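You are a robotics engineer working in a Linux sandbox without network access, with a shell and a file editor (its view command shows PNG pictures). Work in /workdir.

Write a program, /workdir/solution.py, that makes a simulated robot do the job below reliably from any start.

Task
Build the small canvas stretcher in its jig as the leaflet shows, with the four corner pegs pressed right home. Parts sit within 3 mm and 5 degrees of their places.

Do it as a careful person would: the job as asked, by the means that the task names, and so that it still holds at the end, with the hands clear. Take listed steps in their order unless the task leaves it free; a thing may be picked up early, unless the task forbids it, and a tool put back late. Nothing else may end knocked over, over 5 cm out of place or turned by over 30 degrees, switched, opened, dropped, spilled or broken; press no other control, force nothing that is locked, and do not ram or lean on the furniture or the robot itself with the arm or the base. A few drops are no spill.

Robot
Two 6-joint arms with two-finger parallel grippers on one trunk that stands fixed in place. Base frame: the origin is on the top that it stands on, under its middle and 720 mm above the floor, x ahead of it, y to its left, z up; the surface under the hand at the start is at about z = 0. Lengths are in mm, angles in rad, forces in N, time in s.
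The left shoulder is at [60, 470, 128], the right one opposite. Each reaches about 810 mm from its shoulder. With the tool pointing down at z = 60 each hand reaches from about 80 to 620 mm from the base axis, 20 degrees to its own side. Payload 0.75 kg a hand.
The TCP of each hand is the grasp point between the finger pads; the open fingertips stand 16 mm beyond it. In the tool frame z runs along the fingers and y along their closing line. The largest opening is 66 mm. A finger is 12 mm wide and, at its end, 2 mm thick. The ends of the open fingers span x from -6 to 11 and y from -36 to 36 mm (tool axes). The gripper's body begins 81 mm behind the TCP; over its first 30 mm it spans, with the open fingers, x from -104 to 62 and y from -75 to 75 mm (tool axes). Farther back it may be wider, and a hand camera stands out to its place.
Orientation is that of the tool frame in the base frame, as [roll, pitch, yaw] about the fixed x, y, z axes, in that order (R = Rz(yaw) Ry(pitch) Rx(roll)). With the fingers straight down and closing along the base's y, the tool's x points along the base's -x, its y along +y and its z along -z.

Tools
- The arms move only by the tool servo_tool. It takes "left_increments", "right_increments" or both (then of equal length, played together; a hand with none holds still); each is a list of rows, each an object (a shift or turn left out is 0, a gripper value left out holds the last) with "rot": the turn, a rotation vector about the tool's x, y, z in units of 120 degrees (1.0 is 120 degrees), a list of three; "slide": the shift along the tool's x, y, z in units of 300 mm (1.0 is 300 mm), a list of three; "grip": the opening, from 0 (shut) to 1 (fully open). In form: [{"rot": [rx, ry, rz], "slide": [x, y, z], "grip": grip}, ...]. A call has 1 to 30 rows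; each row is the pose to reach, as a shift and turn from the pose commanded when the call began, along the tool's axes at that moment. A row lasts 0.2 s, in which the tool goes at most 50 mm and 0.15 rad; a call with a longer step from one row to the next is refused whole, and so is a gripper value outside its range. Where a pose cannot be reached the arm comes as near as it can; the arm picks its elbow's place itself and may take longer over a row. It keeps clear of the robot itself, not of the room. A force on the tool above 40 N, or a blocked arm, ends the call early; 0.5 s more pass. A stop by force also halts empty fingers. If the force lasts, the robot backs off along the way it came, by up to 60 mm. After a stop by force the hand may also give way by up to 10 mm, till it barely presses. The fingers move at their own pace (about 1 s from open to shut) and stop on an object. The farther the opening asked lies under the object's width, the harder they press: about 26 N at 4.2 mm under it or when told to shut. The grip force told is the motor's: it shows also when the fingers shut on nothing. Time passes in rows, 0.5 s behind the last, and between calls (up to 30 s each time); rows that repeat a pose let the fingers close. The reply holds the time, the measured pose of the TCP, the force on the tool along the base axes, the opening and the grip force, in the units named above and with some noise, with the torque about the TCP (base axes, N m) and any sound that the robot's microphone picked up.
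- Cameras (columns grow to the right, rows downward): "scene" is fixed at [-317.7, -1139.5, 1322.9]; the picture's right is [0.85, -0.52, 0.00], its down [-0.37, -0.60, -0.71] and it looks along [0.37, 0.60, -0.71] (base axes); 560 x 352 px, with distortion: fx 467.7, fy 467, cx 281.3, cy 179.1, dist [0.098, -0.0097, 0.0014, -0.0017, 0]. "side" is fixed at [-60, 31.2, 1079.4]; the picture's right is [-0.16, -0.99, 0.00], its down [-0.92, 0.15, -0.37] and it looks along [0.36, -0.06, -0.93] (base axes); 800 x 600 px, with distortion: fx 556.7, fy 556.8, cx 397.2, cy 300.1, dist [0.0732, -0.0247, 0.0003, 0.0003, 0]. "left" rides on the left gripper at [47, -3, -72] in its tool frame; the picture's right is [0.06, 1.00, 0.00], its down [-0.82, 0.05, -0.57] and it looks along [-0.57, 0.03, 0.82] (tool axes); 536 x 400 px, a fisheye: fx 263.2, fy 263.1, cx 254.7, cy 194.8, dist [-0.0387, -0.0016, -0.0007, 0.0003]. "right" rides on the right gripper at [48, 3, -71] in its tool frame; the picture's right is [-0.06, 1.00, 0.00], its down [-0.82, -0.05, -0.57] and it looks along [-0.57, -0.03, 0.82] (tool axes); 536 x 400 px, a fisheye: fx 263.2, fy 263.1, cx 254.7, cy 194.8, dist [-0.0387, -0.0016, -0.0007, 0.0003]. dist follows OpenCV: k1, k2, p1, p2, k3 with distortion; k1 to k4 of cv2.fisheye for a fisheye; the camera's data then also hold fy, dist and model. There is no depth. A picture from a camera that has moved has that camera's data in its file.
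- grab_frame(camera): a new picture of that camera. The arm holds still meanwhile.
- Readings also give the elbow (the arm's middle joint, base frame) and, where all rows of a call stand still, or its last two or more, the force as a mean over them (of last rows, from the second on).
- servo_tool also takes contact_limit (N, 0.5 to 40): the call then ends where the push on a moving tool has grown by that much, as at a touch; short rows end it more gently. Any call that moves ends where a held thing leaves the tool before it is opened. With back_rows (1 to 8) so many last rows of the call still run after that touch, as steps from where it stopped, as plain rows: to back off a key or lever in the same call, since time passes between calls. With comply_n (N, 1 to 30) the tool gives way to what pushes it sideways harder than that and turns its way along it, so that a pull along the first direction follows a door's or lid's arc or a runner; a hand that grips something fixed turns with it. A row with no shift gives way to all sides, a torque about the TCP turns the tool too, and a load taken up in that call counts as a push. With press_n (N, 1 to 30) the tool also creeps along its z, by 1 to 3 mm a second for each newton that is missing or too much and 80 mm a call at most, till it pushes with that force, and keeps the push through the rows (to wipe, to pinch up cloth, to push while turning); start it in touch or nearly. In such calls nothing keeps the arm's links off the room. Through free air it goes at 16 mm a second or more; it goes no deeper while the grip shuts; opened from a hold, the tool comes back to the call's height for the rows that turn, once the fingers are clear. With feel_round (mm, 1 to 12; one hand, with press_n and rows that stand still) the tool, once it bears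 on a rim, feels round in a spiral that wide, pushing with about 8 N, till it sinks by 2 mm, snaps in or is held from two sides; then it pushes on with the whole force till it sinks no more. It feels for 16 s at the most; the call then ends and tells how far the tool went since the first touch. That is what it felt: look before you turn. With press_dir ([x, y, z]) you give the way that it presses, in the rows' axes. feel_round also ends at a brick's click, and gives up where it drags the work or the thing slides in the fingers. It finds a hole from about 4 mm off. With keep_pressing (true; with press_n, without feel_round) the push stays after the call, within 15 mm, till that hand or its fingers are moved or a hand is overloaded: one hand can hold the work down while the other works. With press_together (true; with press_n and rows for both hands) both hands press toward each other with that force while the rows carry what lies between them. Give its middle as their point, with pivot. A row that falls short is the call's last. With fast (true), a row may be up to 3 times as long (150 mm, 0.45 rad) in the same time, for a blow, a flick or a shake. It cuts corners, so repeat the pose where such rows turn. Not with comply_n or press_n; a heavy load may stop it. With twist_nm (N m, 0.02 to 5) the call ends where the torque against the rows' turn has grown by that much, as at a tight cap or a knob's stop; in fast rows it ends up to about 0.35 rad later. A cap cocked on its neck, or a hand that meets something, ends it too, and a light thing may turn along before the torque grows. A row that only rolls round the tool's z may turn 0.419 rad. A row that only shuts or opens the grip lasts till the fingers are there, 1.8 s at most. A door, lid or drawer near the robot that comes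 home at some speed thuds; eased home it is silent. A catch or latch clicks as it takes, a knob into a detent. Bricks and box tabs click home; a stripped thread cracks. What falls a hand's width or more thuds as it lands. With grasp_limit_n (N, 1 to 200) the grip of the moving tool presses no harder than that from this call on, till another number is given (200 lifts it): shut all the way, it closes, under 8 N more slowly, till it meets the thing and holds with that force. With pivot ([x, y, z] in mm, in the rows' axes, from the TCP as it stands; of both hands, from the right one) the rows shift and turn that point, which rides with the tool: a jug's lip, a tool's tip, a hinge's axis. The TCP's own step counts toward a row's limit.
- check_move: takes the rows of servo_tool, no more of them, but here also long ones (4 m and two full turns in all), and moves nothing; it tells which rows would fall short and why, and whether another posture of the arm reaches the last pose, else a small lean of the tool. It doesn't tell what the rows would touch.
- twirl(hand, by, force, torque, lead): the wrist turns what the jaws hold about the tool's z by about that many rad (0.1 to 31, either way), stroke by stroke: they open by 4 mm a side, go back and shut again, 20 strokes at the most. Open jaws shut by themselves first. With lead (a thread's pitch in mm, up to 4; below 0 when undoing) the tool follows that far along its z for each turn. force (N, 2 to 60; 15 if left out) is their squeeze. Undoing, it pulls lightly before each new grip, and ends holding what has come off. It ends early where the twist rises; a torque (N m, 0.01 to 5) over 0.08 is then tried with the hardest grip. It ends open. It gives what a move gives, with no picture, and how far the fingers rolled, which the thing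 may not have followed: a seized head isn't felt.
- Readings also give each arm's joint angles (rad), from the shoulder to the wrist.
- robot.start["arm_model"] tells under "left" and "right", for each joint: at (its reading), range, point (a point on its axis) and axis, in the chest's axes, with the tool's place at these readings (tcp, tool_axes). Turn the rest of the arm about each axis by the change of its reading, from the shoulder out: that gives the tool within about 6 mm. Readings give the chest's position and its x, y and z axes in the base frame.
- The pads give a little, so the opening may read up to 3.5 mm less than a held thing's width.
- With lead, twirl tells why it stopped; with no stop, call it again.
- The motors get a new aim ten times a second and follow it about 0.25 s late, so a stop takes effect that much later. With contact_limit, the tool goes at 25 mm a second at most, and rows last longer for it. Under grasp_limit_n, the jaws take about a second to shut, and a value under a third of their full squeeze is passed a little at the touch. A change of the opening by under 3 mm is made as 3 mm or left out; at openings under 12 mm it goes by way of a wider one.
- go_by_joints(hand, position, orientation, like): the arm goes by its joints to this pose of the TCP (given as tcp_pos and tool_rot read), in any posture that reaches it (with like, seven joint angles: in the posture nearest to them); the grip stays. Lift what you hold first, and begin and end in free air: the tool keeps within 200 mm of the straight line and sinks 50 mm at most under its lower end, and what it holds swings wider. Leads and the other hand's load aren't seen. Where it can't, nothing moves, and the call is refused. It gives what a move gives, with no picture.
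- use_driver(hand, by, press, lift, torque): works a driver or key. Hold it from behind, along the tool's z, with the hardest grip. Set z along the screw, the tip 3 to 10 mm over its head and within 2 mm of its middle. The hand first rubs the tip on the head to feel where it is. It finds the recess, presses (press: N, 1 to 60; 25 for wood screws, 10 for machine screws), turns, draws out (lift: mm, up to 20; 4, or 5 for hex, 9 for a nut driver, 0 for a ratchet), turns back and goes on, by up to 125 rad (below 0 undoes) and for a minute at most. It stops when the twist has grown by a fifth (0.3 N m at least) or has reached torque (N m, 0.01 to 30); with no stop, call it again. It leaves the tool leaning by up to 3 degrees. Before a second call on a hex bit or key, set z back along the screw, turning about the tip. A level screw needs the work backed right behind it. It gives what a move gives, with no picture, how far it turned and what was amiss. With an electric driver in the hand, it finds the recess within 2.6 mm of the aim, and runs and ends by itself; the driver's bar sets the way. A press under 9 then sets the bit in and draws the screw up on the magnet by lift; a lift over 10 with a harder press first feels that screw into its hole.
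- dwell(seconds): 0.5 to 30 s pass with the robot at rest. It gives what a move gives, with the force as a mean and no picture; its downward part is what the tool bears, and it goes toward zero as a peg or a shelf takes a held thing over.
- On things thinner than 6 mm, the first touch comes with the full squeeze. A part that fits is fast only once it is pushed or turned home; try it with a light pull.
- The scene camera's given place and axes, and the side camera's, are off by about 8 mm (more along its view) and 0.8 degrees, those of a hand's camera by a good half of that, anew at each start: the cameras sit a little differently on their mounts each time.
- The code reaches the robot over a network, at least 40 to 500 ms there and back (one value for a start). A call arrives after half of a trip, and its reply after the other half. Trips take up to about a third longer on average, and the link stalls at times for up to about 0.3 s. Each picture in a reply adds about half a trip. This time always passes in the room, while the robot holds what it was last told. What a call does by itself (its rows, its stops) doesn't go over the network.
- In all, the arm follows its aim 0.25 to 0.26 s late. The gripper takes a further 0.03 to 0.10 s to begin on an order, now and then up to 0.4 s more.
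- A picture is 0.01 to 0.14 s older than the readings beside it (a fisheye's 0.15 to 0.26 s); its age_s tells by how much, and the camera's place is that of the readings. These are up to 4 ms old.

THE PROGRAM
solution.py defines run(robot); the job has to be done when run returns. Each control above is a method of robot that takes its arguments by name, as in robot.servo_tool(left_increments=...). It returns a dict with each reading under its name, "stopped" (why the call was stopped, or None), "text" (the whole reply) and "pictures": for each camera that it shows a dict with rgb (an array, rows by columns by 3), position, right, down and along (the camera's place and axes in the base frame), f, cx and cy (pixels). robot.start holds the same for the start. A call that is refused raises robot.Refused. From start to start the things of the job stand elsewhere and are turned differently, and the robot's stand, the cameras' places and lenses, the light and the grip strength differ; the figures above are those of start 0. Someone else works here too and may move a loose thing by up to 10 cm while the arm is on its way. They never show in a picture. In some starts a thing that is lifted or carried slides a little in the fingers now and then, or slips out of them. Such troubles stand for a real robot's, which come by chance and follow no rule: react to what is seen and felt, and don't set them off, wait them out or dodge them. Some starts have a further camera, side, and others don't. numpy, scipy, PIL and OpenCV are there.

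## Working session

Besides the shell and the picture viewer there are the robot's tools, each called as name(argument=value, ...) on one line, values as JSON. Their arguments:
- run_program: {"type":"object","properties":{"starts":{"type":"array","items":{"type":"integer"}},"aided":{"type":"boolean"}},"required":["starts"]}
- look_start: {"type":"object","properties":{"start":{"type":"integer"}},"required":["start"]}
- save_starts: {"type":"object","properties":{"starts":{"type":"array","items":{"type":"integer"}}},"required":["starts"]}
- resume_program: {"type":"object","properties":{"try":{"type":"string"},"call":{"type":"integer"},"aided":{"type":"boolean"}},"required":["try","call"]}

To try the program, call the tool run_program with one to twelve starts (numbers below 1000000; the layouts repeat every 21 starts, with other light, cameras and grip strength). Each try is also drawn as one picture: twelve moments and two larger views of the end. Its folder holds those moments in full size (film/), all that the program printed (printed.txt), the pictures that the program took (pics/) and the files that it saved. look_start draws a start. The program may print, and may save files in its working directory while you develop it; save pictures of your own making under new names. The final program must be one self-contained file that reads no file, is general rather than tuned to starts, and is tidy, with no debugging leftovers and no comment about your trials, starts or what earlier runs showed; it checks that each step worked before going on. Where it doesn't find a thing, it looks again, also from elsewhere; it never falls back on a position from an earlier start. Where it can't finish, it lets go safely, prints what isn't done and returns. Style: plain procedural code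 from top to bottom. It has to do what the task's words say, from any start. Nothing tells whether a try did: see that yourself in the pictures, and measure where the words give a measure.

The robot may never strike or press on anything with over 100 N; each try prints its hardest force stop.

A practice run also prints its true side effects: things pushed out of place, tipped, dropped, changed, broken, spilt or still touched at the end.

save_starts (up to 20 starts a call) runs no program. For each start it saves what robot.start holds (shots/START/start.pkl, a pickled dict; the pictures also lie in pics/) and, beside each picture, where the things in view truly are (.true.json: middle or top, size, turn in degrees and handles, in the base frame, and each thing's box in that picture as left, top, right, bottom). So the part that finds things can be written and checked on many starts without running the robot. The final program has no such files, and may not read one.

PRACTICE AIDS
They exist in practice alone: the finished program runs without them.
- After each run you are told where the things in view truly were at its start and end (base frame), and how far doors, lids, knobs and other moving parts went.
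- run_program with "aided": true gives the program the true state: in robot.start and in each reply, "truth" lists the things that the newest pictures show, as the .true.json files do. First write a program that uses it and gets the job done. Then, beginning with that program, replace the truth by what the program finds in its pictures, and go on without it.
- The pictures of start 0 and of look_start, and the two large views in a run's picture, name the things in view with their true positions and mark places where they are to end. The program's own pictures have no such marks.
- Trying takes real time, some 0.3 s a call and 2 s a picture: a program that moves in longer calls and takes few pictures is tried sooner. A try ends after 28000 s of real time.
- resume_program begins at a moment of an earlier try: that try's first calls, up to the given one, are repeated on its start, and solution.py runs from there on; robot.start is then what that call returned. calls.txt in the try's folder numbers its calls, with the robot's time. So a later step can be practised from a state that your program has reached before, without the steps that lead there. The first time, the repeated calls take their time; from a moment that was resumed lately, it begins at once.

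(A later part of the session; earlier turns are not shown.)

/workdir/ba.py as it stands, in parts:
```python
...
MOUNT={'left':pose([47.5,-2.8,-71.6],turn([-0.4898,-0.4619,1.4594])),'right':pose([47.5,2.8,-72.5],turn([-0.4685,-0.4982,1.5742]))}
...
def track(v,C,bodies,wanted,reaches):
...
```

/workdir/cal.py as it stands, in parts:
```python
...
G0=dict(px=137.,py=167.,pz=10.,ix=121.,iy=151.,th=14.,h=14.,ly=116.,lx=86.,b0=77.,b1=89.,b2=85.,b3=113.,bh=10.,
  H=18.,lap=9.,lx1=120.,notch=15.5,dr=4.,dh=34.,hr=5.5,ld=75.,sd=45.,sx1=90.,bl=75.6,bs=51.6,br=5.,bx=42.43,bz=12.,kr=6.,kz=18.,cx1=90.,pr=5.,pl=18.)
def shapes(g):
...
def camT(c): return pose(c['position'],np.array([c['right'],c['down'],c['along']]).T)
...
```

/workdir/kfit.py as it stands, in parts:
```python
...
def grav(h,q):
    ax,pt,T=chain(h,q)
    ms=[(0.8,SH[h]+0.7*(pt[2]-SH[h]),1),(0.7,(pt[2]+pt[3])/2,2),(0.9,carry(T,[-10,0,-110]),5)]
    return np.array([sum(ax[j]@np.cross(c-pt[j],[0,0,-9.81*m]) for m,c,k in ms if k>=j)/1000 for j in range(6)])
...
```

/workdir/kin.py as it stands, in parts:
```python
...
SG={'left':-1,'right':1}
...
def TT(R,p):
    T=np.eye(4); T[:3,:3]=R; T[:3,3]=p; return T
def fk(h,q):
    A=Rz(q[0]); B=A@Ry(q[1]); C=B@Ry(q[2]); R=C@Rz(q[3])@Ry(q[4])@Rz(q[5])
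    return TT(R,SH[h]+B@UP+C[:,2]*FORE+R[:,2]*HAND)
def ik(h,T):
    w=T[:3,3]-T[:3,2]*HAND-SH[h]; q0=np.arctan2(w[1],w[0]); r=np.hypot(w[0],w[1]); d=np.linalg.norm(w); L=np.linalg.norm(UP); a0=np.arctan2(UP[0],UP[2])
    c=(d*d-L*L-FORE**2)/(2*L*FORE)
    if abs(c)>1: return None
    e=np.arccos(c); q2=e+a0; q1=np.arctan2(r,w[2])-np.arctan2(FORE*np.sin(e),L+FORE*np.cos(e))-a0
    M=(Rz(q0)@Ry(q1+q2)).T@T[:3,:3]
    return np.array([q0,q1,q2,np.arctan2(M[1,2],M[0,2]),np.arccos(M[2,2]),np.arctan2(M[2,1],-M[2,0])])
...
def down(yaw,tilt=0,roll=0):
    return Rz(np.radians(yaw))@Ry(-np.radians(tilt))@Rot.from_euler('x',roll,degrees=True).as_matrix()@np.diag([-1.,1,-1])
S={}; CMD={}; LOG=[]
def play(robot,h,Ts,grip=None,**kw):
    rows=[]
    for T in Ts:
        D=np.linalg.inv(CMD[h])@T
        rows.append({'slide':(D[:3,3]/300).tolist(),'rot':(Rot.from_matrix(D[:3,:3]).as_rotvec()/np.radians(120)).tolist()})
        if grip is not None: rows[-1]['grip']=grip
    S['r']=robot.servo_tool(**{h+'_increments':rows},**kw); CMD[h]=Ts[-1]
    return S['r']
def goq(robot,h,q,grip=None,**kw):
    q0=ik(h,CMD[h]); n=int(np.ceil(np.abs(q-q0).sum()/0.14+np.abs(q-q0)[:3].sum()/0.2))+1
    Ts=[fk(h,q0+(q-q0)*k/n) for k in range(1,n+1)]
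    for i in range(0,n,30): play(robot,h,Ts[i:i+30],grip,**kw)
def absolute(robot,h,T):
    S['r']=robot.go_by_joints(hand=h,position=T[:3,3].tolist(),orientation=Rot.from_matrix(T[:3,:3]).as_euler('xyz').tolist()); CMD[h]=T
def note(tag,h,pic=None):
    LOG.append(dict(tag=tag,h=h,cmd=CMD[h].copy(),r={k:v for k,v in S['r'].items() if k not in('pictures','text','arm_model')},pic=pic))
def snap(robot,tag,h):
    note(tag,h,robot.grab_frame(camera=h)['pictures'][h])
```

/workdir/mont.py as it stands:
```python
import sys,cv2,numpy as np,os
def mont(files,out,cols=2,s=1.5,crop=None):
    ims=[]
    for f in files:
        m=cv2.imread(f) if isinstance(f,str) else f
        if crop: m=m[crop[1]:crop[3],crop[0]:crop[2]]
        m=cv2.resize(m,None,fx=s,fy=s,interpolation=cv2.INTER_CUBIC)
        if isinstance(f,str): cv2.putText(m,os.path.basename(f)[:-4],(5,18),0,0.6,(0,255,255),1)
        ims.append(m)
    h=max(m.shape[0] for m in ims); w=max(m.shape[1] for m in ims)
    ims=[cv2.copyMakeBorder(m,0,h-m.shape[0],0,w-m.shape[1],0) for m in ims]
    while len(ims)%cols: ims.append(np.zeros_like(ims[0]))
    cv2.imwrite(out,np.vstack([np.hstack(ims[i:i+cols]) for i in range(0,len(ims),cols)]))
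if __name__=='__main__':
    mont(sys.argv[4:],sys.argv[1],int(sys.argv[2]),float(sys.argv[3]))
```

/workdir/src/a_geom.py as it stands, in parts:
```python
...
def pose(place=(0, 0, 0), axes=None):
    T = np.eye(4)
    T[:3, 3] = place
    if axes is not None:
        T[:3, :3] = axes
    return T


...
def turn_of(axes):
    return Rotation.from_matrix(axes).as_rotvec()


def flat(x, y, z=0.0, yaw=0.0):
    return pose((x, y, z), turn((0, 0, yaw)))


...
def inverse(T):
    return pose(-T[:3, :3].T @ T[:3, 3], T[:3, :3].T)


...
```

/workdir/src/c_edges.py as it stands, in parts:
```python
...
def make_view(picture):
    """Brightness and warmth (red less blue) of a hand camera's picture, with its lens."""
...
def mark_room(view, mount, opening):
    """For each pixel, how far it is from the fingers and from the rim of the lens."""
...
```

```bash
cd /workdir; cat > k2.py <<'EOF'
from kfit import *
np.set_printoptions(precision=0)
OUT=pickle.load(open('w/ba1.pkl','rb'))
for (i,h),J in (((2,'left'),(0.5,-9,-.014)),((2,'right'),(0.5,-9,-.014))):
    print(i,h); prev=None
    for r in OUT[i,h][25:]:
        q=kin.ik(h,r['Tr']); T=flat(330+J[0],J[1],0,J[2])@flat(-330,0)@r['C']@inverse(r['M'])
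        if prev is not None: print('%.2f %.2f'%(r['q'],r['ok'].mean()),q.round(1).tolist(),np.sign(q-prev).astype(int),1000*(kin.ik(h,T)-q),grav(h,q)[1:5].round(1).tolist())
        prev=q
EOF
python3 k2.py
```

```text
2 left
0.97 0.97 [-1.0, 0.3, 1.2, 0.1, 1.4, 2.0] [ 1 -1  1  1 -1  1] [ 20.  22. -43. -82.  11. -30.] [6.9, 3.8, -0.0, 0.1]
0.93 0.96 [-1.0, 0.6, 1.0, -0.2, 1.6, 0.2] [-1  1 -1 -1  1 -1] [ 17.   4. -15. -76. -10. -14.] [8.4, 3.8, 0.1, 0.1]
0.95 0.94 [-0.7, 0.5, 1.2, -0.6, 1.4, -1.3] [ 1 -1  1 -1 -1 -1] [  9.  15. -32. -70.  -2. -19.] [7.9, 3.7, 0.4, 0.0]
0.93 0.92 [-1.0, 0.4, 1.3, -0.2, 1.5, -1.2] [-1 -1  1  1  1  1] [ 19.  13. -31. -82.  -5. -28.] [7.4, 3.6, 0.1, -0.0]
0.97 0.90 [-1.0, 0.4, 1.1, -0.2, 1.4, -2.0] [-1 -1 -1 -1 -1 -1] [ 13.  13. -19. -70.  -1. -21.] [7.4, 3.9, 0.1, 0.2]
0.91 0.98 [-1.0, 0.7, 0.7, 0.2, 1.9, 1.3] [-1  1 -1  1  1  1] [ 19.  27. -57. -81.  14. -25.] [8.7, 3.5, -0.1, -0.1]
0.96 0.93 [-1.0, 0.7, 0.7, -0.1, 2.1, 0.1] [ 1 -1 -1 -1  1 -1] [ 18.  20. -33. -74.  -2.  -9.] [8.3, 3.5, 0.1, -0.1]
0.96 0.95 [-1.4, 0.6, 0.9, 0.7, 1.8, 1.1] [-1 -1  1  1 -1  1] [ 21.  13. -36. -82.  -1. -23.] [8.2, 3.6, -0.4, -0.0]
0.96 0.96 [-0.6, 0.5, 1.1, -0.5, 1.8, -0.7] [ 1 -1  1 -1  1 -1] [ 10.  16. -32. -70.  -5. -23.] [7.5, 3.6, 0.3, -0.1]
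0.96 0.92 [-1.1, 0.1, 1.7, -0.2, 1.0, -2.5] [-1 -1  1  1 -1 -1] [ 19.  13. -29. -80.   4. -16.] [5.7, 3.8, 0.1, 0.2]
0.94 0.93 [-0.9, 0.3, 1.3, -0.3, 1.4, -0.1] [ 1  1 -1 -1  1  1] [ 18.   6. -12. -81. -14. -31.] [7.0, 3.9, 0.2, 0.2]
0.86 0.35 [-1.0, 0.4, 1.4, 0.1, 1.3, -0.8] [-1  1  1  1 -1 -1] [  22.  -50.  125.  -51. -165.   30.] [7.3, 3.7, -0.1, 0.1]
0.90 0.87 [-0.9, 0.5, 1.3, -0.2, 1.3, -1.8] [ 1  1 -1 -1 -1 -1] [ 12.  11. -26. -70.  -4. -21.] [7.7, 3.7, 0.0, 0.1]
0.97 0.94 [-0.9, 0.5, 1.0, -0.4, 1.6, -1.5] [ 1  1 -1 -1  1  1] [ 11.  13. -31. -69.  -5. -35.] [8.0, 3.7, 0.2, 0.0]
0.95 0.97 [-1.2, 0.5, 1.1, 0.0, 1.5, 0.4] [-1 -1  1  1 -1  1] [ 23.   9. -24. -86.  -9. -36.] [7.9, 3.8, 0.0, 0.1]
0.90 1.00 [-1.0, 0.9, 0.7, -0.2, 1.9, 0.8] [ 1  1 -1 -1  1  1] [ 16.  17. -38. -81.   0. -36.] [9.1, 3.5, 0.2, -0.1]
0.95 0.92 [-0.9, 0.4, 1.2, -0.4, 1.5, -1.6] [ 1 -1  1 -1 -1 -1] [ 14.  15. -32. -72.   1. -19.] [7.4, 3.7, 0.3, 0.0]
0.89 0.96 [-1.0, 0.4, 1.2, 0.1, 1.4, 1.8] [-1 -1  1  1 -1  1] [ 22.  19. -38. -86.   6. -28.] [7.3, 3.8, 0.0, 0.1]
0.93 0.87 [-1.3, 0.4, 1.2, 0.2, 1.2, -2.6] [-1 -1  1  1 -1 -1] [ 14.  13. -30. -73.   0. -23.] [7.4, 3.9, -0.2, 0.2]
0.92 0.98 [-1.3, 0.7, 0.9, 0.5, 1.9, 0.9] [-1  1 -1  1  1  1] [ 19.  11. -33. -78.  -1. -35.] [8.7, 3.5, -0.3, -0.2]
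0.97 0.94 [-0.9, 0.3, 1.7, -0.4, 1.1, -2.0] [ 1 -1  1 -1 -1 -1] [ 10.  16. -36. -65.   5. -23.] [6.4, 3.5, 0.2, 0.0]
0.91 0.98 [-1.2, 0.7, 0.8, 0.3, 1.6, 0.6] [-1  1 -1  1  1  1] [ 19.   7. -23. -84.  -8. -39.] [8.8, 3.8, -0.2, 0.1]
0.93 0.96 [-1.2, 0.0, 1.7, 0.1, 1.0, 1.5] [ 1 -1  1 -1 -1  1] [ 25.  17. -30. -89.   1.  -9.] [5.5, 3.9, 0.0, 0.3]
0.98 0.93 [-0.9, 0.0, 1.7, -0.5, 1.2, -1.4] [ 1 -1  1 -1  1 -1] [ 10.   9. -20. -70.  -6.  -8.] [5.3, 3.9, 0.3, 0.2]
2 right
0.90 0.93 [1.4, 0.0, 1.6, -0.4, 1.3, -1.5] [ 1 -1  1 -1 -1 -1] [  23.   10.    4. -127.   32.  -47.] [5.3, 3.8, 0.2, 0.1]
0.80 0.79 [1.1, 0.5, 1.1, 0.2, 1.5, -0.1] [-1  1 -1  1  1  1] [  28.    4.    8. -134.   26.  -63.] [7.8, 3.8, -0.2, 0.1]
0.95 0.88 [1.1, 0.6, 0.7, 0.0, 2.0, -0.1] [ 1  1 -1 -1  1 -1] [  27.    0.   17. -128.   22.  -48.] [8.0, 3.5, -0.0, 0.0]
0.82 0.92 [1.3, 0.7, 0.8, -0.2, 1.5, 1.9] [ 1  1  1 -1 -1  1] [  29.   12.   -6. -132.   39.  -64.] [8.7, 3.7, 0.3, 0.1]
0.98 0.99 [0.8, -0.0, 1.6, 0.3, 1.2, 2.2] [-1 -1  1  1 -1  1] [  31.   18.  -13. -139.   38.  -49.] [5.1, 3.9, -0.1, 0.2]
0.96 0.98 [0.9, 0.9, 0.7, 0.6, 1.6, 1.2] [ 1  1 -1  1  1 -1] [  26.    3.    6. -139.   26.  -37.] [9.4, 3.7, -0.4, 0.0]
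0.74 0.94 [0.8, 0.7, 1.0, 0.3, 1.6, 1.4] [-1 -1  1 -1 -1  1] [  29.   12.   -9. -134.   32.  -45.] [8.6, 3.6, -0.1, -0.1]
0.80 0.94 [0.8, 0.8, 0.8, 0.3, 1.7, 1.8] [ 1  1 -1  1  1  1] [  28.   11.   -6. -139.   32.  -50.] [8.9, 3.6, -0.2, -0.1]
0.92 0.96 [1.0, 0.6, 0.9, 0.2, 1.7, 1.3] [ 1 -1  1 -1  1 -1] [  26.   13.   -4. -132.   29.  -42.] [8.2, 3.7, -0.1, -0.0]
0.91 0.94 [1.0, 0.1, 1.4, 0.2, 1.4, 1.4] [ 1 -1  1  1 -1  1] [  31.   14.   -6. -137.   36.  -45.] [6.0, 3.8, -0.1, 0.2]
0.93 0.96 [0.9, 0.6, 0.9, 0.4, 1.7, 1.6] [-1  1 -1  1  1  1] [  31.   10.   -6. -138.   32.  -48.] [8.3, 3.7, -0.2, -0.0]
0.78 0.93 [1.0, 0.8, 0.8, 0.2, 1.7, 1.7] [ 1  1 -1 -1  1  1] [  27.    7.   -5. -130.   34.  -50.] [8.9, 3.6, -0.1, -0.1]
0.93 0.95 [0.9, 0.6, 0.9, 0.3, 1.7, 1.8] [-1 -1  1  1  1  1] [  32.   19.  -15. -137.   32.  -45.] [8.1, 3.6, -0.1, -0.0]
0.94 0.92 [1.0, 0.7, 0.7, -0.2, 1.9, -0.5] [ 1  1 -1 -1  1 -1] [  23.    3.   10. -124.   27.  -30.] [8.5, 3.5, 0.1, -0.1]
0.94 0.98 [0.9, 0.3, 1.2, 0.5, 1.4, 2.3] [-1 -1  1  1 -1  1] [  29.   16.  -13. -139.   40.  -52.] [6.9, 3.8, -0.3, 0.1]
0.76 0.95 [0.8, 0.6, 1.1, 0.4, 1.5, 1.9] [-1  1 -1 -1  1 -1] [  28.   11.  -11. -137.   36.  -38.] [8.1, 3.5, -0.2, -0.1]
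0.94 0.96 [1.1, 0.6, 0.6, -0.0, 1.8, -1.4] [ 1  1 -1 -1  1 -1] [  22.    5.   11. -125.   25.  -36.] [8.3, 3.6, -0.0, 0.1]
0.93 0.94 [1.1, 0.7, 0.8, 0.2, 1.6, 2.0] [-1  1  1  1 -1  1] [  31.   16.  -14. -140.   41.  -69.] [8.6, 3.7, -0.1, 0.1]
0.83 0.95 [1.0, 0.7, 0.9, 0.0, 1.8, 1.8] [-1  1  1 -1  1 -1] [  31.   14.  -10. -133.   34.  -45.] [8.5, 3.5, 0.1, -0.2]
0.87 0.98 [0.6, 0.5, 1.3, 0.6, 1.4, 1.1] [-1 -1  1  1 -1 -1] [  32.    9.  -10. -145.   32.  -34.] [7.9, 3.5, -0.4, -0.1]
0.91 0.93 [0.9, 0.1, 1.6, 0.5, 1.2, 1.3] [ 1 -1  1 -1 -1  1] [  23.   13.   -3. -133.   32.  -52.] [5.8, 3.9, -0.2, 0.2]
0.98 0.98 [0.8, 0.1, 1.6, 0.4, 1.1, 1.9] [-1 -1 -1 -1 -1  1] [  33.   12.   -6. -134.   37.  -58.] [5.6, 3.9, -0.2, 0.2]
0.87 0.92 [1.4, 0.6, 1.1, -0.3, 1.6, -0.7] [ 1  1 -1 -1  1 -1] [  21.    5.    9. -125.   27.  -41.] [8.0, 3.5, 0.2, -0.1]
0.92 0.94 [1.2, 0.6, 0.9, -0.2, 1.9, 1.6] [-1 -1 -1  1  1  1] [  32.   13.    0. -137.   31.  -65.] [8.0, 3.5, 0.2, -0.1]
```

```bash
cd /workdir; cat > e3.py <<'EOF'
DB=np.array([6.5,16,12,4,5,8])*1e-3
def run(robot):
    S['r']=robot.start
    rng=np.random.default_rng(1)
    h='right'
    absolute(robot,h,TT(down(0),[330,-430,260]))
    q0=ik(h,TT(down(40,-10),[300,-60,110]))
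    goq(robot,h,q0)
    pats={'a':[(1.5-1.5*k/29)*(-1)**k for k in range(30)],
          'b':[(1.5-1.5*k/29)*(-1)**(k//2) for k in range(30)],
          'c':[(3-3*k/29)*(-1)**k for k in range(30)],
          'd':[(1.3-0.8*k/10)*(-1)**(k//2) for k in range(10)]+[0],
          'e':[(2.0-1.5*k/11)*(-1)**k for k in range(11)]+[0],
          'f':[1.0*(-1)**k for k in range(11)]+[0],
          'g':[0]}
    for name,p in pats.items():
        t0=time.time()
        for t in range(10):
            play(robot,h,[fk(h,q0+rng.choice([-1,1],6)*0.025)]*2)
            play(robot,h,[fk(h,q0+a*DB) for a in p])
            if name=='g': S['r']=robot.dwell(seconds=30)
            if name in 'bcg': snap(robot,name,h)
            else: note(name,h)
        print(name,round(time.time()-t0,1))
    pickle.dump((None,LOG),open('log.pkl','wb'))
EOF
cat kin.py e3.py > solution.py
```

```text
(no output)
```

run_program(starts=[2])

```text
start 2: the program crashed; ended at 162 s after 55 calls; force stops 0; side effects: none; picture: runs/005_start2/film.png
truly, at the start (base frame, mm): long stretcher bar middle [311.0, 205.0, 17.0], turned 3.0 degrees; short stretcher bar middle [346.0, 356.0, 17.0], turned -5.0 degrees; long stretcher bar middle [354.0, 269.0, 17.0], turned -4.0 degrees; short stretcher bar middle [351.0, -217.0, 17.0], turned 6.0 degrees; cross bar middle [377.0, 476.0, 9.0], turned -1.0 degrees; small mitred brace middle [97.0, -104.0, 6.0], turned -161.0 degrees; small mitred brace middle [224.0, -434.0, 6.0], turned -111.0 degrees; small mitred brace middle [327.0, -341.0, 6.0], turned -76.0 degrees; small mitred brace middle [93.0, -312.0, 6.0], turned 156.0 degrees; corner peg middle [511.0, -250.0, 5.0], turned 127.0 degrees; corner peg middle [383.0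, -316.0, 5.0], turned 175.0 degrees; corner peg middle [641.0, -279.0, 5.0], turned 167.0 degrees; corner peg middle [515.0, -299.0, 5.0], turned 85.0 degrees; green paint pot middle [323.0, 541.0, 28.0], turned -90.0 degrees; oil bottle middle [403.0, 613.0, 37.0], turned -90.0 degrees; red paint pot middle [323.0, 613.0, 28.0], turned -90.0 degrees
truly, at the end (base frame, mm): long stretcher bar middle [311.0, 205.0, 17.0], turned 3.0 degrees; short stretcher bar middle [346.0, 356.0, 17.0], turned -5.0 degrees; long stretcher bar middle [354.0, 269.0, 17.0], turned -4.0 degrees; short stretcher bar middle [351.0, -217.0, 17.0], turned 6.0 degrees; cross bar middle [377.0, 476.0, 9.0], turned -1.0 degrees; small mitred brace middle [97.0, -104.0, 6.0], turned -161.0 degrees; small mitred brace middle [224.0, -434.0, 6.0], turned -111.0 degrees; small mitred brace middle [327.0, -341.0, 6.0], turned -76.0 degrees; small mitred brace middle [93.0, -312.0, 6.0], turned 156.0 degrees; corner peg middle [511.0, -250.0, 5.0], turned 127.0 degrees; corner peg middle [383.0, -316.0, 5.0], turned 175.0 degrees; corner peg middle [641.0, -279.0, 5.0], turned 167.0 degrees; corner peg middle [515.0, -299.0, 5.0], turned 85.0 degrees; green paint pot middle [323.0, 541.0, 28.0], turned -90.0 degrees; oil bottle middle [403.0, 613.0, 37.0], turned -90.0 degrees; red paint pot middle [323.0, 613.0, 28.0], turned -90.0 degrees
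a 24.5
b 32.1
Traceback (most recent call last):
  File "solution.py", line 62, in run
    play(robot,h,[fk(h,q0+a*DB) for a in p])
    ~~~~^^^^^^^^^^^^^^^^^^^^^^^^^^^^^^^^^^^^
  File "solution.py", line 31, in play
    S['r']=robot.servo_tool(**{h+'_increments':rows},**kw); CMD[h]=Ts[-1]
           ~~~~~~~~~~~~~~~~^^^^^^^^^^^^^^^^^^^^^^^^^^^^^^^
Refused: row 2 steps farther than a row can; nothing moved
```

```bash
cd /workdir; sed -i "s/'c':\[(3-3\*k\/29)\*(-1)\*\*k/'c':[(1.9-1.4*k\/29)*(-1)**k/; s/(2.0-1.5\*k\/11)/(1.8-1.3*k\/11)/" e3.py; cat kin.py e3.py > solution.py
```

```text
(no output)
```

run_program(starts=[2])

```text
start 2: the program ran to its end; ended at 678 s after 183 calls; force stops 0; side effects: none; picture: runs/006_start2/film.png
truly, at the start (base frame, mm): long stretcher bar middle [311.0, 205.0, 17.0], turned 3.0 degrees; short stretcher bar middle [346.0, 356.0, 17.0], turned -5.0 degrees; long stretcher bar middle [354.0, 269.0, 17.0], turned -4.0 degrees; short stretcher bar middle [351.0, -217.0, 17.0], turned 6.0 degrees; cross bar middle [377.0, 476.0, 9.0], turned -1.0 degrees; small mitred brace middle [97.0, -104.0, 6.0], turned -161.0 degrees; small mitred brace middle [224.0, -434.0, 6.0], turned -111.0 degrees; small mitred brace middle [327.0, -341.0, 6.0], turned -76.0 degrees; small mitred brace middle [93.0, -312.0, 6.0], turned 156.0 degrees; corner peg middle [511.0, -250.0, 5.0], turned 127.0 degrees; corner peg middle [383.0, -316.0, 5.0], turned 175.0 degrees; corner peg middle [641.0, -279.0, 5.0], turned 167.0 degrees; corner peg middle [515.0, -299.0, 5.0], turned 85.0 degrees; green paint pot middle [323.0, 541.0, 28.0], turned -90.0 degrees; oil bottle middle [403.0, 613.0, 37.0], turned -90.0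 degrees; red paint pot middle [323.0, 613.0, 28.0], turned -90.0 degrees
truly, at the end (base frame, mm): long stretcher bar middle [311.0, 205.0, 17.0], turned 3.0 degrees; short stretcher bar middle [346.0, 356.0, 17.0], turned -5.0 degrees; long stretcher bar middle [354.0, 269.0, 17.0], turned -4.0 degrees; short stretcher bar middle [351.0, -217.0, 17.0], turned 6.0 degrees; cross bar middle [377.0, 476.0, 9.0], turned -1.0 degrees; small mitred brace middle [97.0, -104.0, 6.0], turned -161.0 degrees; small mitred brace middle [224.0, -434.0, 6.0], turned -111.0 degrees; small mitred brace middle [327.0, -341.0, 6.0], turned -76.0 degrees; small mitred brace middle [93.0, -312.0, 6.0], turned 156.0 degrees; corner peg middle [511.0, -250.0, 5.0], turned 127.0 degrees; corner peg middle [383.0, -316.0, 5.0], turned 175.0 degrees; corner peg middle [641.0, -279.0, 5.0], turned 167.0 degrees; corner peg middle [515.0, -299.0, 5.0], turned 85.0 degrees; green paint pot middle [323.0, 541.0, 28.0], turned -90.0 degrees; oil bottle middle [403.0, 613.0, 37.0], turned -90.0 degrees; red paint pot middle [323.0, 613.0, 28.0], turned -90.0 degrees
a 24.8
b 31.9
c 32.4
d 12.4
e 13.3
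f 12.7
g 94.8
```

```bash
cd /workdir; cat > an3.py <<'EOF'
from ba import *
S=shapes(G0); _,L=pickle.load(open(sorted(glob.glob('runs/*_start2/log.pkl'))[-1],'rb'))
M=pickle.load(open('w/ba1.pkl','rb'))[2,'right'][0]['M']; h='right'
for n in 'abcdefg':
    D=[e for e in L if e['tag']==n]
    dq=np.array([kin.ik(h,kin.pose(e['r'],h))-kin.ik(h,e['cmd']) for e in D])*1000
    dp=np.array([kin.pose(e['r'],h)[:3,3]-e['cmd'][:3,3] for e in D])
    print(n,dq.mean(0),dq.std(0),dp.std(0))
    if D[0]['pic']:
        o=[]
        for e in D:
            v=make_view(e['pic']); mark_room(v,M,66.); Tr=camT(e['pic'])@inverse(MOUNT[h])
            C=kin.fk(h,kin.ik(h,Tr)+np.array([27,10,-3,-133,32,-48])/1000)@M
            C,E=track(v,C,[(S['jig'],flat(330.5,-9,0,-.014))],[0],(8,5,3,2)); T=C@inverse(M)
            o.append(np.r_[T[:3,3],turn_of(T[:3,:3]@e['cmd'][:3,:3].T)*57.3,T[:3,3]-Tr[:3,3]])
        print('   true sd',np.std(o,0))
EOF
python3 an3.py
```

```text
a [-0.41 19.56  9.43  1.04  1.2   0.48] [1.73 2.47 1.26 1.32 2.11 1.38] [0.8  0.64 1.09]
b [-0.21 22.11  8.52  1.25 -1.15 -0.48] [0.59 0.99 1.97 1.33 3.38 1.83] [0.44 0.46 0.6 ]
   true sd [0.43 0.48 0.55 0.13 0.1  0.11 0.07 0.15 0.13]
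c [ 2.75 29.62 11.87  2.72  2.03  4.5 ] [0.88 1.57 3.54 1.55 3.25 1.68] [0.49 0.39 0.7 ]
   true sd [0.5  0.4  0.53 0.12 0.11 0.11 0.32 0.38 0.43]
d [ 0.68 22.44 10.18  0.45  2.19  0.71] [0.68 1.42 2.08 1.74 1.6  1.23] [0.36 0.63 0.44]
e [-0.57 24.2   6.51  1.37  1.69  0.52] [1.85 3.04 2.67 1.41 1.73 1.59] [0.96 0.61 1.7 ]
f [ 0.39 23.03  8.23  0.68  1.8   1.59] [2.04 4.69 2.53 2.14 1.66 1.63] [0.86 0.75 2.58]
g [ 0.6  21.88  5.15  0.41  0.31  0.02] [1.92 6.07 3.16 1.95 2.48 3.47] [0.62 0.46 2.39]
   true sd [0.6  0.49 2.41 0.25 0.21 0.23 0.14 0.12 0.14]
```

```bash
cd /workdir
python3 - <<'EOF'
import json,glob
for i in (1,10,16,17,18,19):
    for f in glob.glob(f'shots/{i}/pics/*side.true.json'):
        for t in json.load(open(f))['things']:
            if t['name'] in('leaflet','peg block'): print(i,t)
EOF
cat > e4.py <<'EOF'
def rows(h,Ts):
    o=[]
    for T in Ts:
        D=np.linalg.inv(CMD[h])@T
        o.append({'slide':(D[:3,3]/300).tolist(),'rot':(Rot.from_matrix(D[:3,:3]).as_rotvec()/np.radians(120)).tolist()})
    return o
def run(robot):
    S['r']=robot.start
    for h in ('right','left'): absolute(robot,h,TT(down(0),[330,-SG[h]*430,260]))
    f=open('log.txt','w')
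    def chk(h,P,R):
        r=robot.check_move(**{h+'_increments':rows(h,[TT(R,np.add(P,[0,0,150])),TT(R,P)])})
        f.write('%s %s %s\n'%(h,P,{k:v for k,v in r.items() if k!='text' or 1})); f.flush()
    for x,y in ((86,-5),(86,-40),(86,-80),(100,0),(110,0),(120,0),(140,0)): chk('right',[x,y,18],down(90))
    for yaw in (-23,157): 
        for y in (-331,-300,-270): chk('right',[12,y,18],down(yaw))
    chk('right',[641,-279,18],down(0)); chk('right',[700,-279,18],down(0))
    goq(robot,'right',ik('right',TT(down(0),[300,-60,110])))
    goq(robot,'left',ik('left',TT(down(-90,50),[300,170,130])))
    for yaw,g in ((0,1),(90,1),(90,0.4),(180,0.4),(180,0)):
        goq(robot,'right',ik('right',TT(down(yaw),[300,-60,110])),g); play(robot,'right',[CMD['right']]*3,g); snap(robot,'hand','left')
    goq(robot,'right',ik('right',TT(down(0),[330,-430,260])),1)
    goq(robot,'left',ik('left',TT(down(-110,45),[130,250,200]))); snap(robot,'pole','left')
    goq(robot,'left',ik('left',TT(down(0),[330,430,260])))
    goq(robot,'right',ik('right',TT(down(50,45),[450,-400,220]))); snap(robot,'wall','right')
    pickle.dump((None,LOG),open('log.pkl','wb'))
EOF
cat kin.py e4.py > solution.py
```

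```text
1 {'name': 'leaflet', 'centre': [597.0, 1.0, 133.0], 'size': [420.0, 193.0, 265.0], 'yaw': -90.0, 'tilt': 0, 'foot_top_z': [0.0, 265.0], 'box': [258, 39, 504, 200]}
1 {'name': 'peg block', 'centre': [411.0, -296.0, 9.0], 'size': [150.0, 36.0, 18.0], 'yaw': -101.0, 'tilt': 0, 'foot_top_z': [0.0, 18.0], 'box': [504, 210, 582, 240]}
10 {'name': 'peg block', 'centre': [440.0, -343.0, 9.0], 'size': [150.0, 36.0, 18.0], 'yaw': -92.0, 'tilt': 0, 'foot_top_z': [0.0, 18.0], 'box': [482, 158, 563, 202]}
10 {'name': 'leaflet', 'centre': [600.0, 10.0, 133.0], 'size': [420.0, 193.0, 265.0], 'yaw': -90.0, 'tilt': 0, 'foot_top_z': [0.0, 265.0], 'box': [162, 24, 441, 253]}
16 {'name': 'peg block', 'centre': [433.0, -335.0, 9.0], 'size': [150.0, 36.0, 18.0], 'yaw': -90.0, 'tilt': 0, 'foot_top_z': [0.0, 18.0], 'box': [419, 267, 454, 290]}
16 {'name': 'leaflet', 'centre': [592.0, 8.0, 133.0], 'size': [420.0, 193.0, 265.0], 'yaw': -92.0, 'tilt': 0, 'foot_top_z': [0.0, 265.0], 'box': [265, 206, 388, 346]}
17 {'name': 'leaflet', 'centre': [596.0, 0.0, 133.0], 'size': [420.0, 193.0, 265.0], 'yaw': -90.0, 'tilt': 0, 'foot_top_z': [0.0, 265.0], 'box': [202, 8, 496, 210]}
17 {'name': 'peg block', 'centre': [433.0, -335.0, 9.0], 'size': [150.0, 36.0, 18.0], 'yaw': -90.0, 'tilt': 0, 'foot_top_z': [0.0, 18.0], 'box': [521, 201, 615, 228]}
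18 {'name': 'leaflet', 'centre': [595.0, 95.0, 133.0], 'size': [420.0, 193.0, 265.0], 'yaw': -91.0, 'tilt': 0, 'foot_top_z': [0.0, 265.0], 'box': [87, 66, 374, 304]}
18 {'name': 'peg block', 'centre': [433.0, -335.0, 9.0], 'size': [150.0, 36.0, 18.0], 'yaw': -90.0, 'tilt': 0, 'foot_top_z': [0.0, 18.0], 'box': [445, 159, 517, 208]}
19 {'name': 'leaflet', 'centre': [596.0, -100.0, 133.0], 'size': [420.0, 193.0, 265.0], 'yaw': -90.0, 'tilt': 0, 'foot_top_z': [0.0, 265.0], 'box': [96, 28, 392, 306]}
19 {'name': 'peg block', 'centre': [433.0, -435.0, 9.0], 'size': [150.0, 36.0, 18.0], 'yaw': -90.0, 'tilt': 0, 'foot_top_z': [0.0, 18.0], 'box': [427, 139, 491, 194]}
```

run_program(starts=[2])

```text
start 2: the program ran to its end; ended at 68 s after 44 calls; force stops 0; side effects: none; picture: runs/007_start2/film.png
truly, at the start (base frame, mm): long stretcher bar middle [311.0, 205.0, 17.0], turned 3.0 degrees; short stretcher bar middle [346.0, 356.0, 17.0], turned -5.0 degrees; long stretcher bar middle [354.0, 269.0, 17.0], turned -4.0 degrees; short stretcher bar middle [351.0, -217.0, 17.0], turned 6.0 degrees; cross bar middle [377.0, 476.0, 9.0], turned -1.0 degrees; small mitred brace middle [97.0, -104.0, 6.0], turned -161.0 degrees; small mitred brace middle [224.0, -434.0, 6.0], turned -111.0 degrees; small mitred brace middle [327.0, -341.0, 6.0], turned -76.0 degrees; small mitred brace middle [93.0, -312.0, 6.0], turned 156.0 degrees; corner peg middle [511.0, -250.0, 5.0], turned 127.0 degrees; corner peg middle [383.0, -316.0, 5.0], turned 175.0 degrees; corner peg middle [641.0, -279.0, 5.0], turned 167.0 degrees; corner peg middle [515.0, -299.0, 5.0], turned 85.0 degrees; green paint pot middle [323.0, 541.0, 28.0], turned -90.0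 degrees; oil bottle middle [403.0, 613.0, 37.0], turned -90.0 degrees; red paint pot middle [323.0, 613.0, 28.0], turned -90.0 degrees
truly, at the end (base frame, mm): long stretcher bar middle [311.0, 205.0, 17.0], turned 3.0 degrees; short stretcher bar middle [346.0, 356.0, 17.0], turned -5.0 degrees; long stretcher bar middle [354.0, 269.0, 17.0], turned -4.0 degrees; short stretcher bar middle [351.0, -217.0, 17.0], turned 6.0 degrees; cross bar middle [377.0, 476.0, 9.0], turned -1.0 degrees; small mitred brace middle [97.0, -104.0, 6.0], turned -161.0 degrees; small mitred brace middle [224.0, -434.0, 6.0], turned -111.0 degrees; small mitred brace middle [327.0, -341.0, 6.0], turned -76.0 degrees; small mitred brace middle [93.0, -312.0, 6.0], turned 156.0 degrees; corner peg middle [511.0, -250.0, 5.0], turned 127.0 degrees; corner peg middle [383.0, -316.0, 5.0], turned 175.0 degrees; corner peg middle [641.0, -279.0, 5.0], turned 167.0 degrees; corner peg middle [515.0, -299.0, 5.0], turned 85.0 degrees; peg block middle [433.0, -335.0, 9.0], turned -90.0 degrees; green paint pot middle [323.0, 541.0, 28.0], turned -90.0 degrees; orange paint pot middle [243.0, 541.0, 28.0], turned -90.0 degrees
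```

```bash
cd /workdir; R=$(ls -d runs/*_start2 | tail -1); cut -c1-420 $R/log.txt; python3 mont.py w/a.png 3 1.0 $(ls $R/pics/*.png | tail -7 | sed 4d)
```

```text
right [86, -5, 18] {'stopped': None, 'text': "right hand would fall short: row 2 (row 2: the arm would meet the robot's body; short by 48.0 mm and 0.0 rad; no clear posture reaches the last pose from here)", 'right hand would fall short': "row 2 (row 2: the arm would meet the robot's body; short by 48.0 mm and 0.0 rad; no clear posture reaches the last pose from here)", 'pictures': {}}
right [86, -40, 18] {'stopped': None, 'text': "right hand would fall short: row 2 (row 2: the arm would meet the robot's body; short by 32.0 mm and 0.0 rad; no clear posture reaches the last pose from here; it does with the tool turned by [0.0, 0.524, 0.0] rad about the base axes)", 'right hand would fall short': "row 2 (row 2: the arm would meet the robot's body; short by 32.0 mm and 0.0 rad; no clear posture reache
right [86, -80, 18] {'stopped': None, 'text': 'every row is in reach', 'every row is in reach': '', 'pictures': {}}
right [100, 0, 18] {'stopped': None, 'text': "right hand would fall short: row 2 (row 2: the arm would meet the robot's body; short by 17.0 mm and 0.0 rad; no clear posture reaches the last pose from here; it does with the tool turned by [-0.192, 0.192, 0.0] rad about the base axes)", 'right hand would fall short': "row 2 (row 2: the arm would meet the robot's body; short by 17.0 mm and 0.0 rad; no clear posture reac
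right [110, 0, 18] {'stopped': None, 'text': 'every row is in reach', 'every row is in reach': '', 'pictures': {}}
right [120, 0, 18] {'stopped': None, 'text': 'every row is in reach', 'every row is in reach': '', 'pictures': {}}
right [140, 0, 18] {'stopped': None, 'text': 'every row is in reach', 'every row is in reach': '', 'pictures': {}}
right [12, -331, 18] {'stopped': None, 'text': "right hand would fall short: row 2 (row 2: the arm would meet the robot's body; short by 74.0 mm and 0.0 rad; no clear posture reaches the last pose from here; it does with the tool turned by [-0.489, -0.192, 0.0] rad about the base axes)", 'right hand would fall short': "row 2 (row 2: the arm would meet the robot's body; short by 74.0 mm and 0.0 rad; no clear posture r
right [12, -300, 18] {'stopped': None, 'text': "right hand would fall short: row 2 (row 2: the arm would meet the robot's body; short by 20.0 mm and 0.0 rad; no clear posture reaches the last pose from here; it does with the tool turned by [-0.244, 0.105, 0.0] rad about the base axes)", 'right hand would fall short': "row 2 (row 2: the arm would meet the robot's body; short by 20.0 mm and 0.0 rad; no clear posture re
right [12, -270, 18] {'stopped': None, 'text': 'every row is in reach', 'every row is in reach': '', 'pictures': {}}
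right [12, -331, 18] {'stopped': None, 'text': "right hand would fall short: row 2 (row 2: the arm would meet the robot's body; short by 86.0 mm and 0.0 rad; no clear posture reaches the last pose from here)", 'right hand would fall short': "row 2 (row 2: the arm would meet the robot's body; short by 86.0 mm and 0.0 rad; no clear posture reaches the last pose from here)", 'pictures': {}}
right [12, -300, 18] {'stopped': None, 'text': "right hand would fall short: row 2 (row 2: the arm would meet the robot's body; short by 25.0 mm and 0.0 rad; no clear posture reaches the last pose from here; it does with the tool turned by [0.105, -0.244, 0.0] rad about the base axes)", 'right hand would fall short': "row 2 (row 2: the arm would meet the robot's body; short by 25.0 mm and 0.0 rad; no clear posture re
right [12, -270, 18] {'stopped': None, 'text': 'every row is in reach', 'every row is in reach': '', 'pictures': {}}
right [641, -279, 18] {'stopped': None, 'text': 'right hand would fall short: row 1, 2 (row 1: the arm is stretched; short by 64.0 mm and 0.0 rad; no clear posture reaches the last pose from here; it does with the tool turned by [0.367, -0.367, 0.0] rad about the base axes)', 'right hand would fall short': 'row 1, 2 (row 1: the arm is stretched; short by 64.0 mm and 0.0 rad; no clear posture reaches the last pose fro
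right [700, -279, 18] {'stopped': None, 'text': 'right hand would fall short: row 1, 2 (row 1: the arm is stretched; short by 128.0 mm and 0.0 rad; no clear posture reaches the last pose from here)', 'right hand would fall short': 'row 1, 2 (row 1: the arm is stretched; short by 128.0 mm and 0.0 rad; no clear posture reaches the last pose from here)', 'pictures': {}}
```

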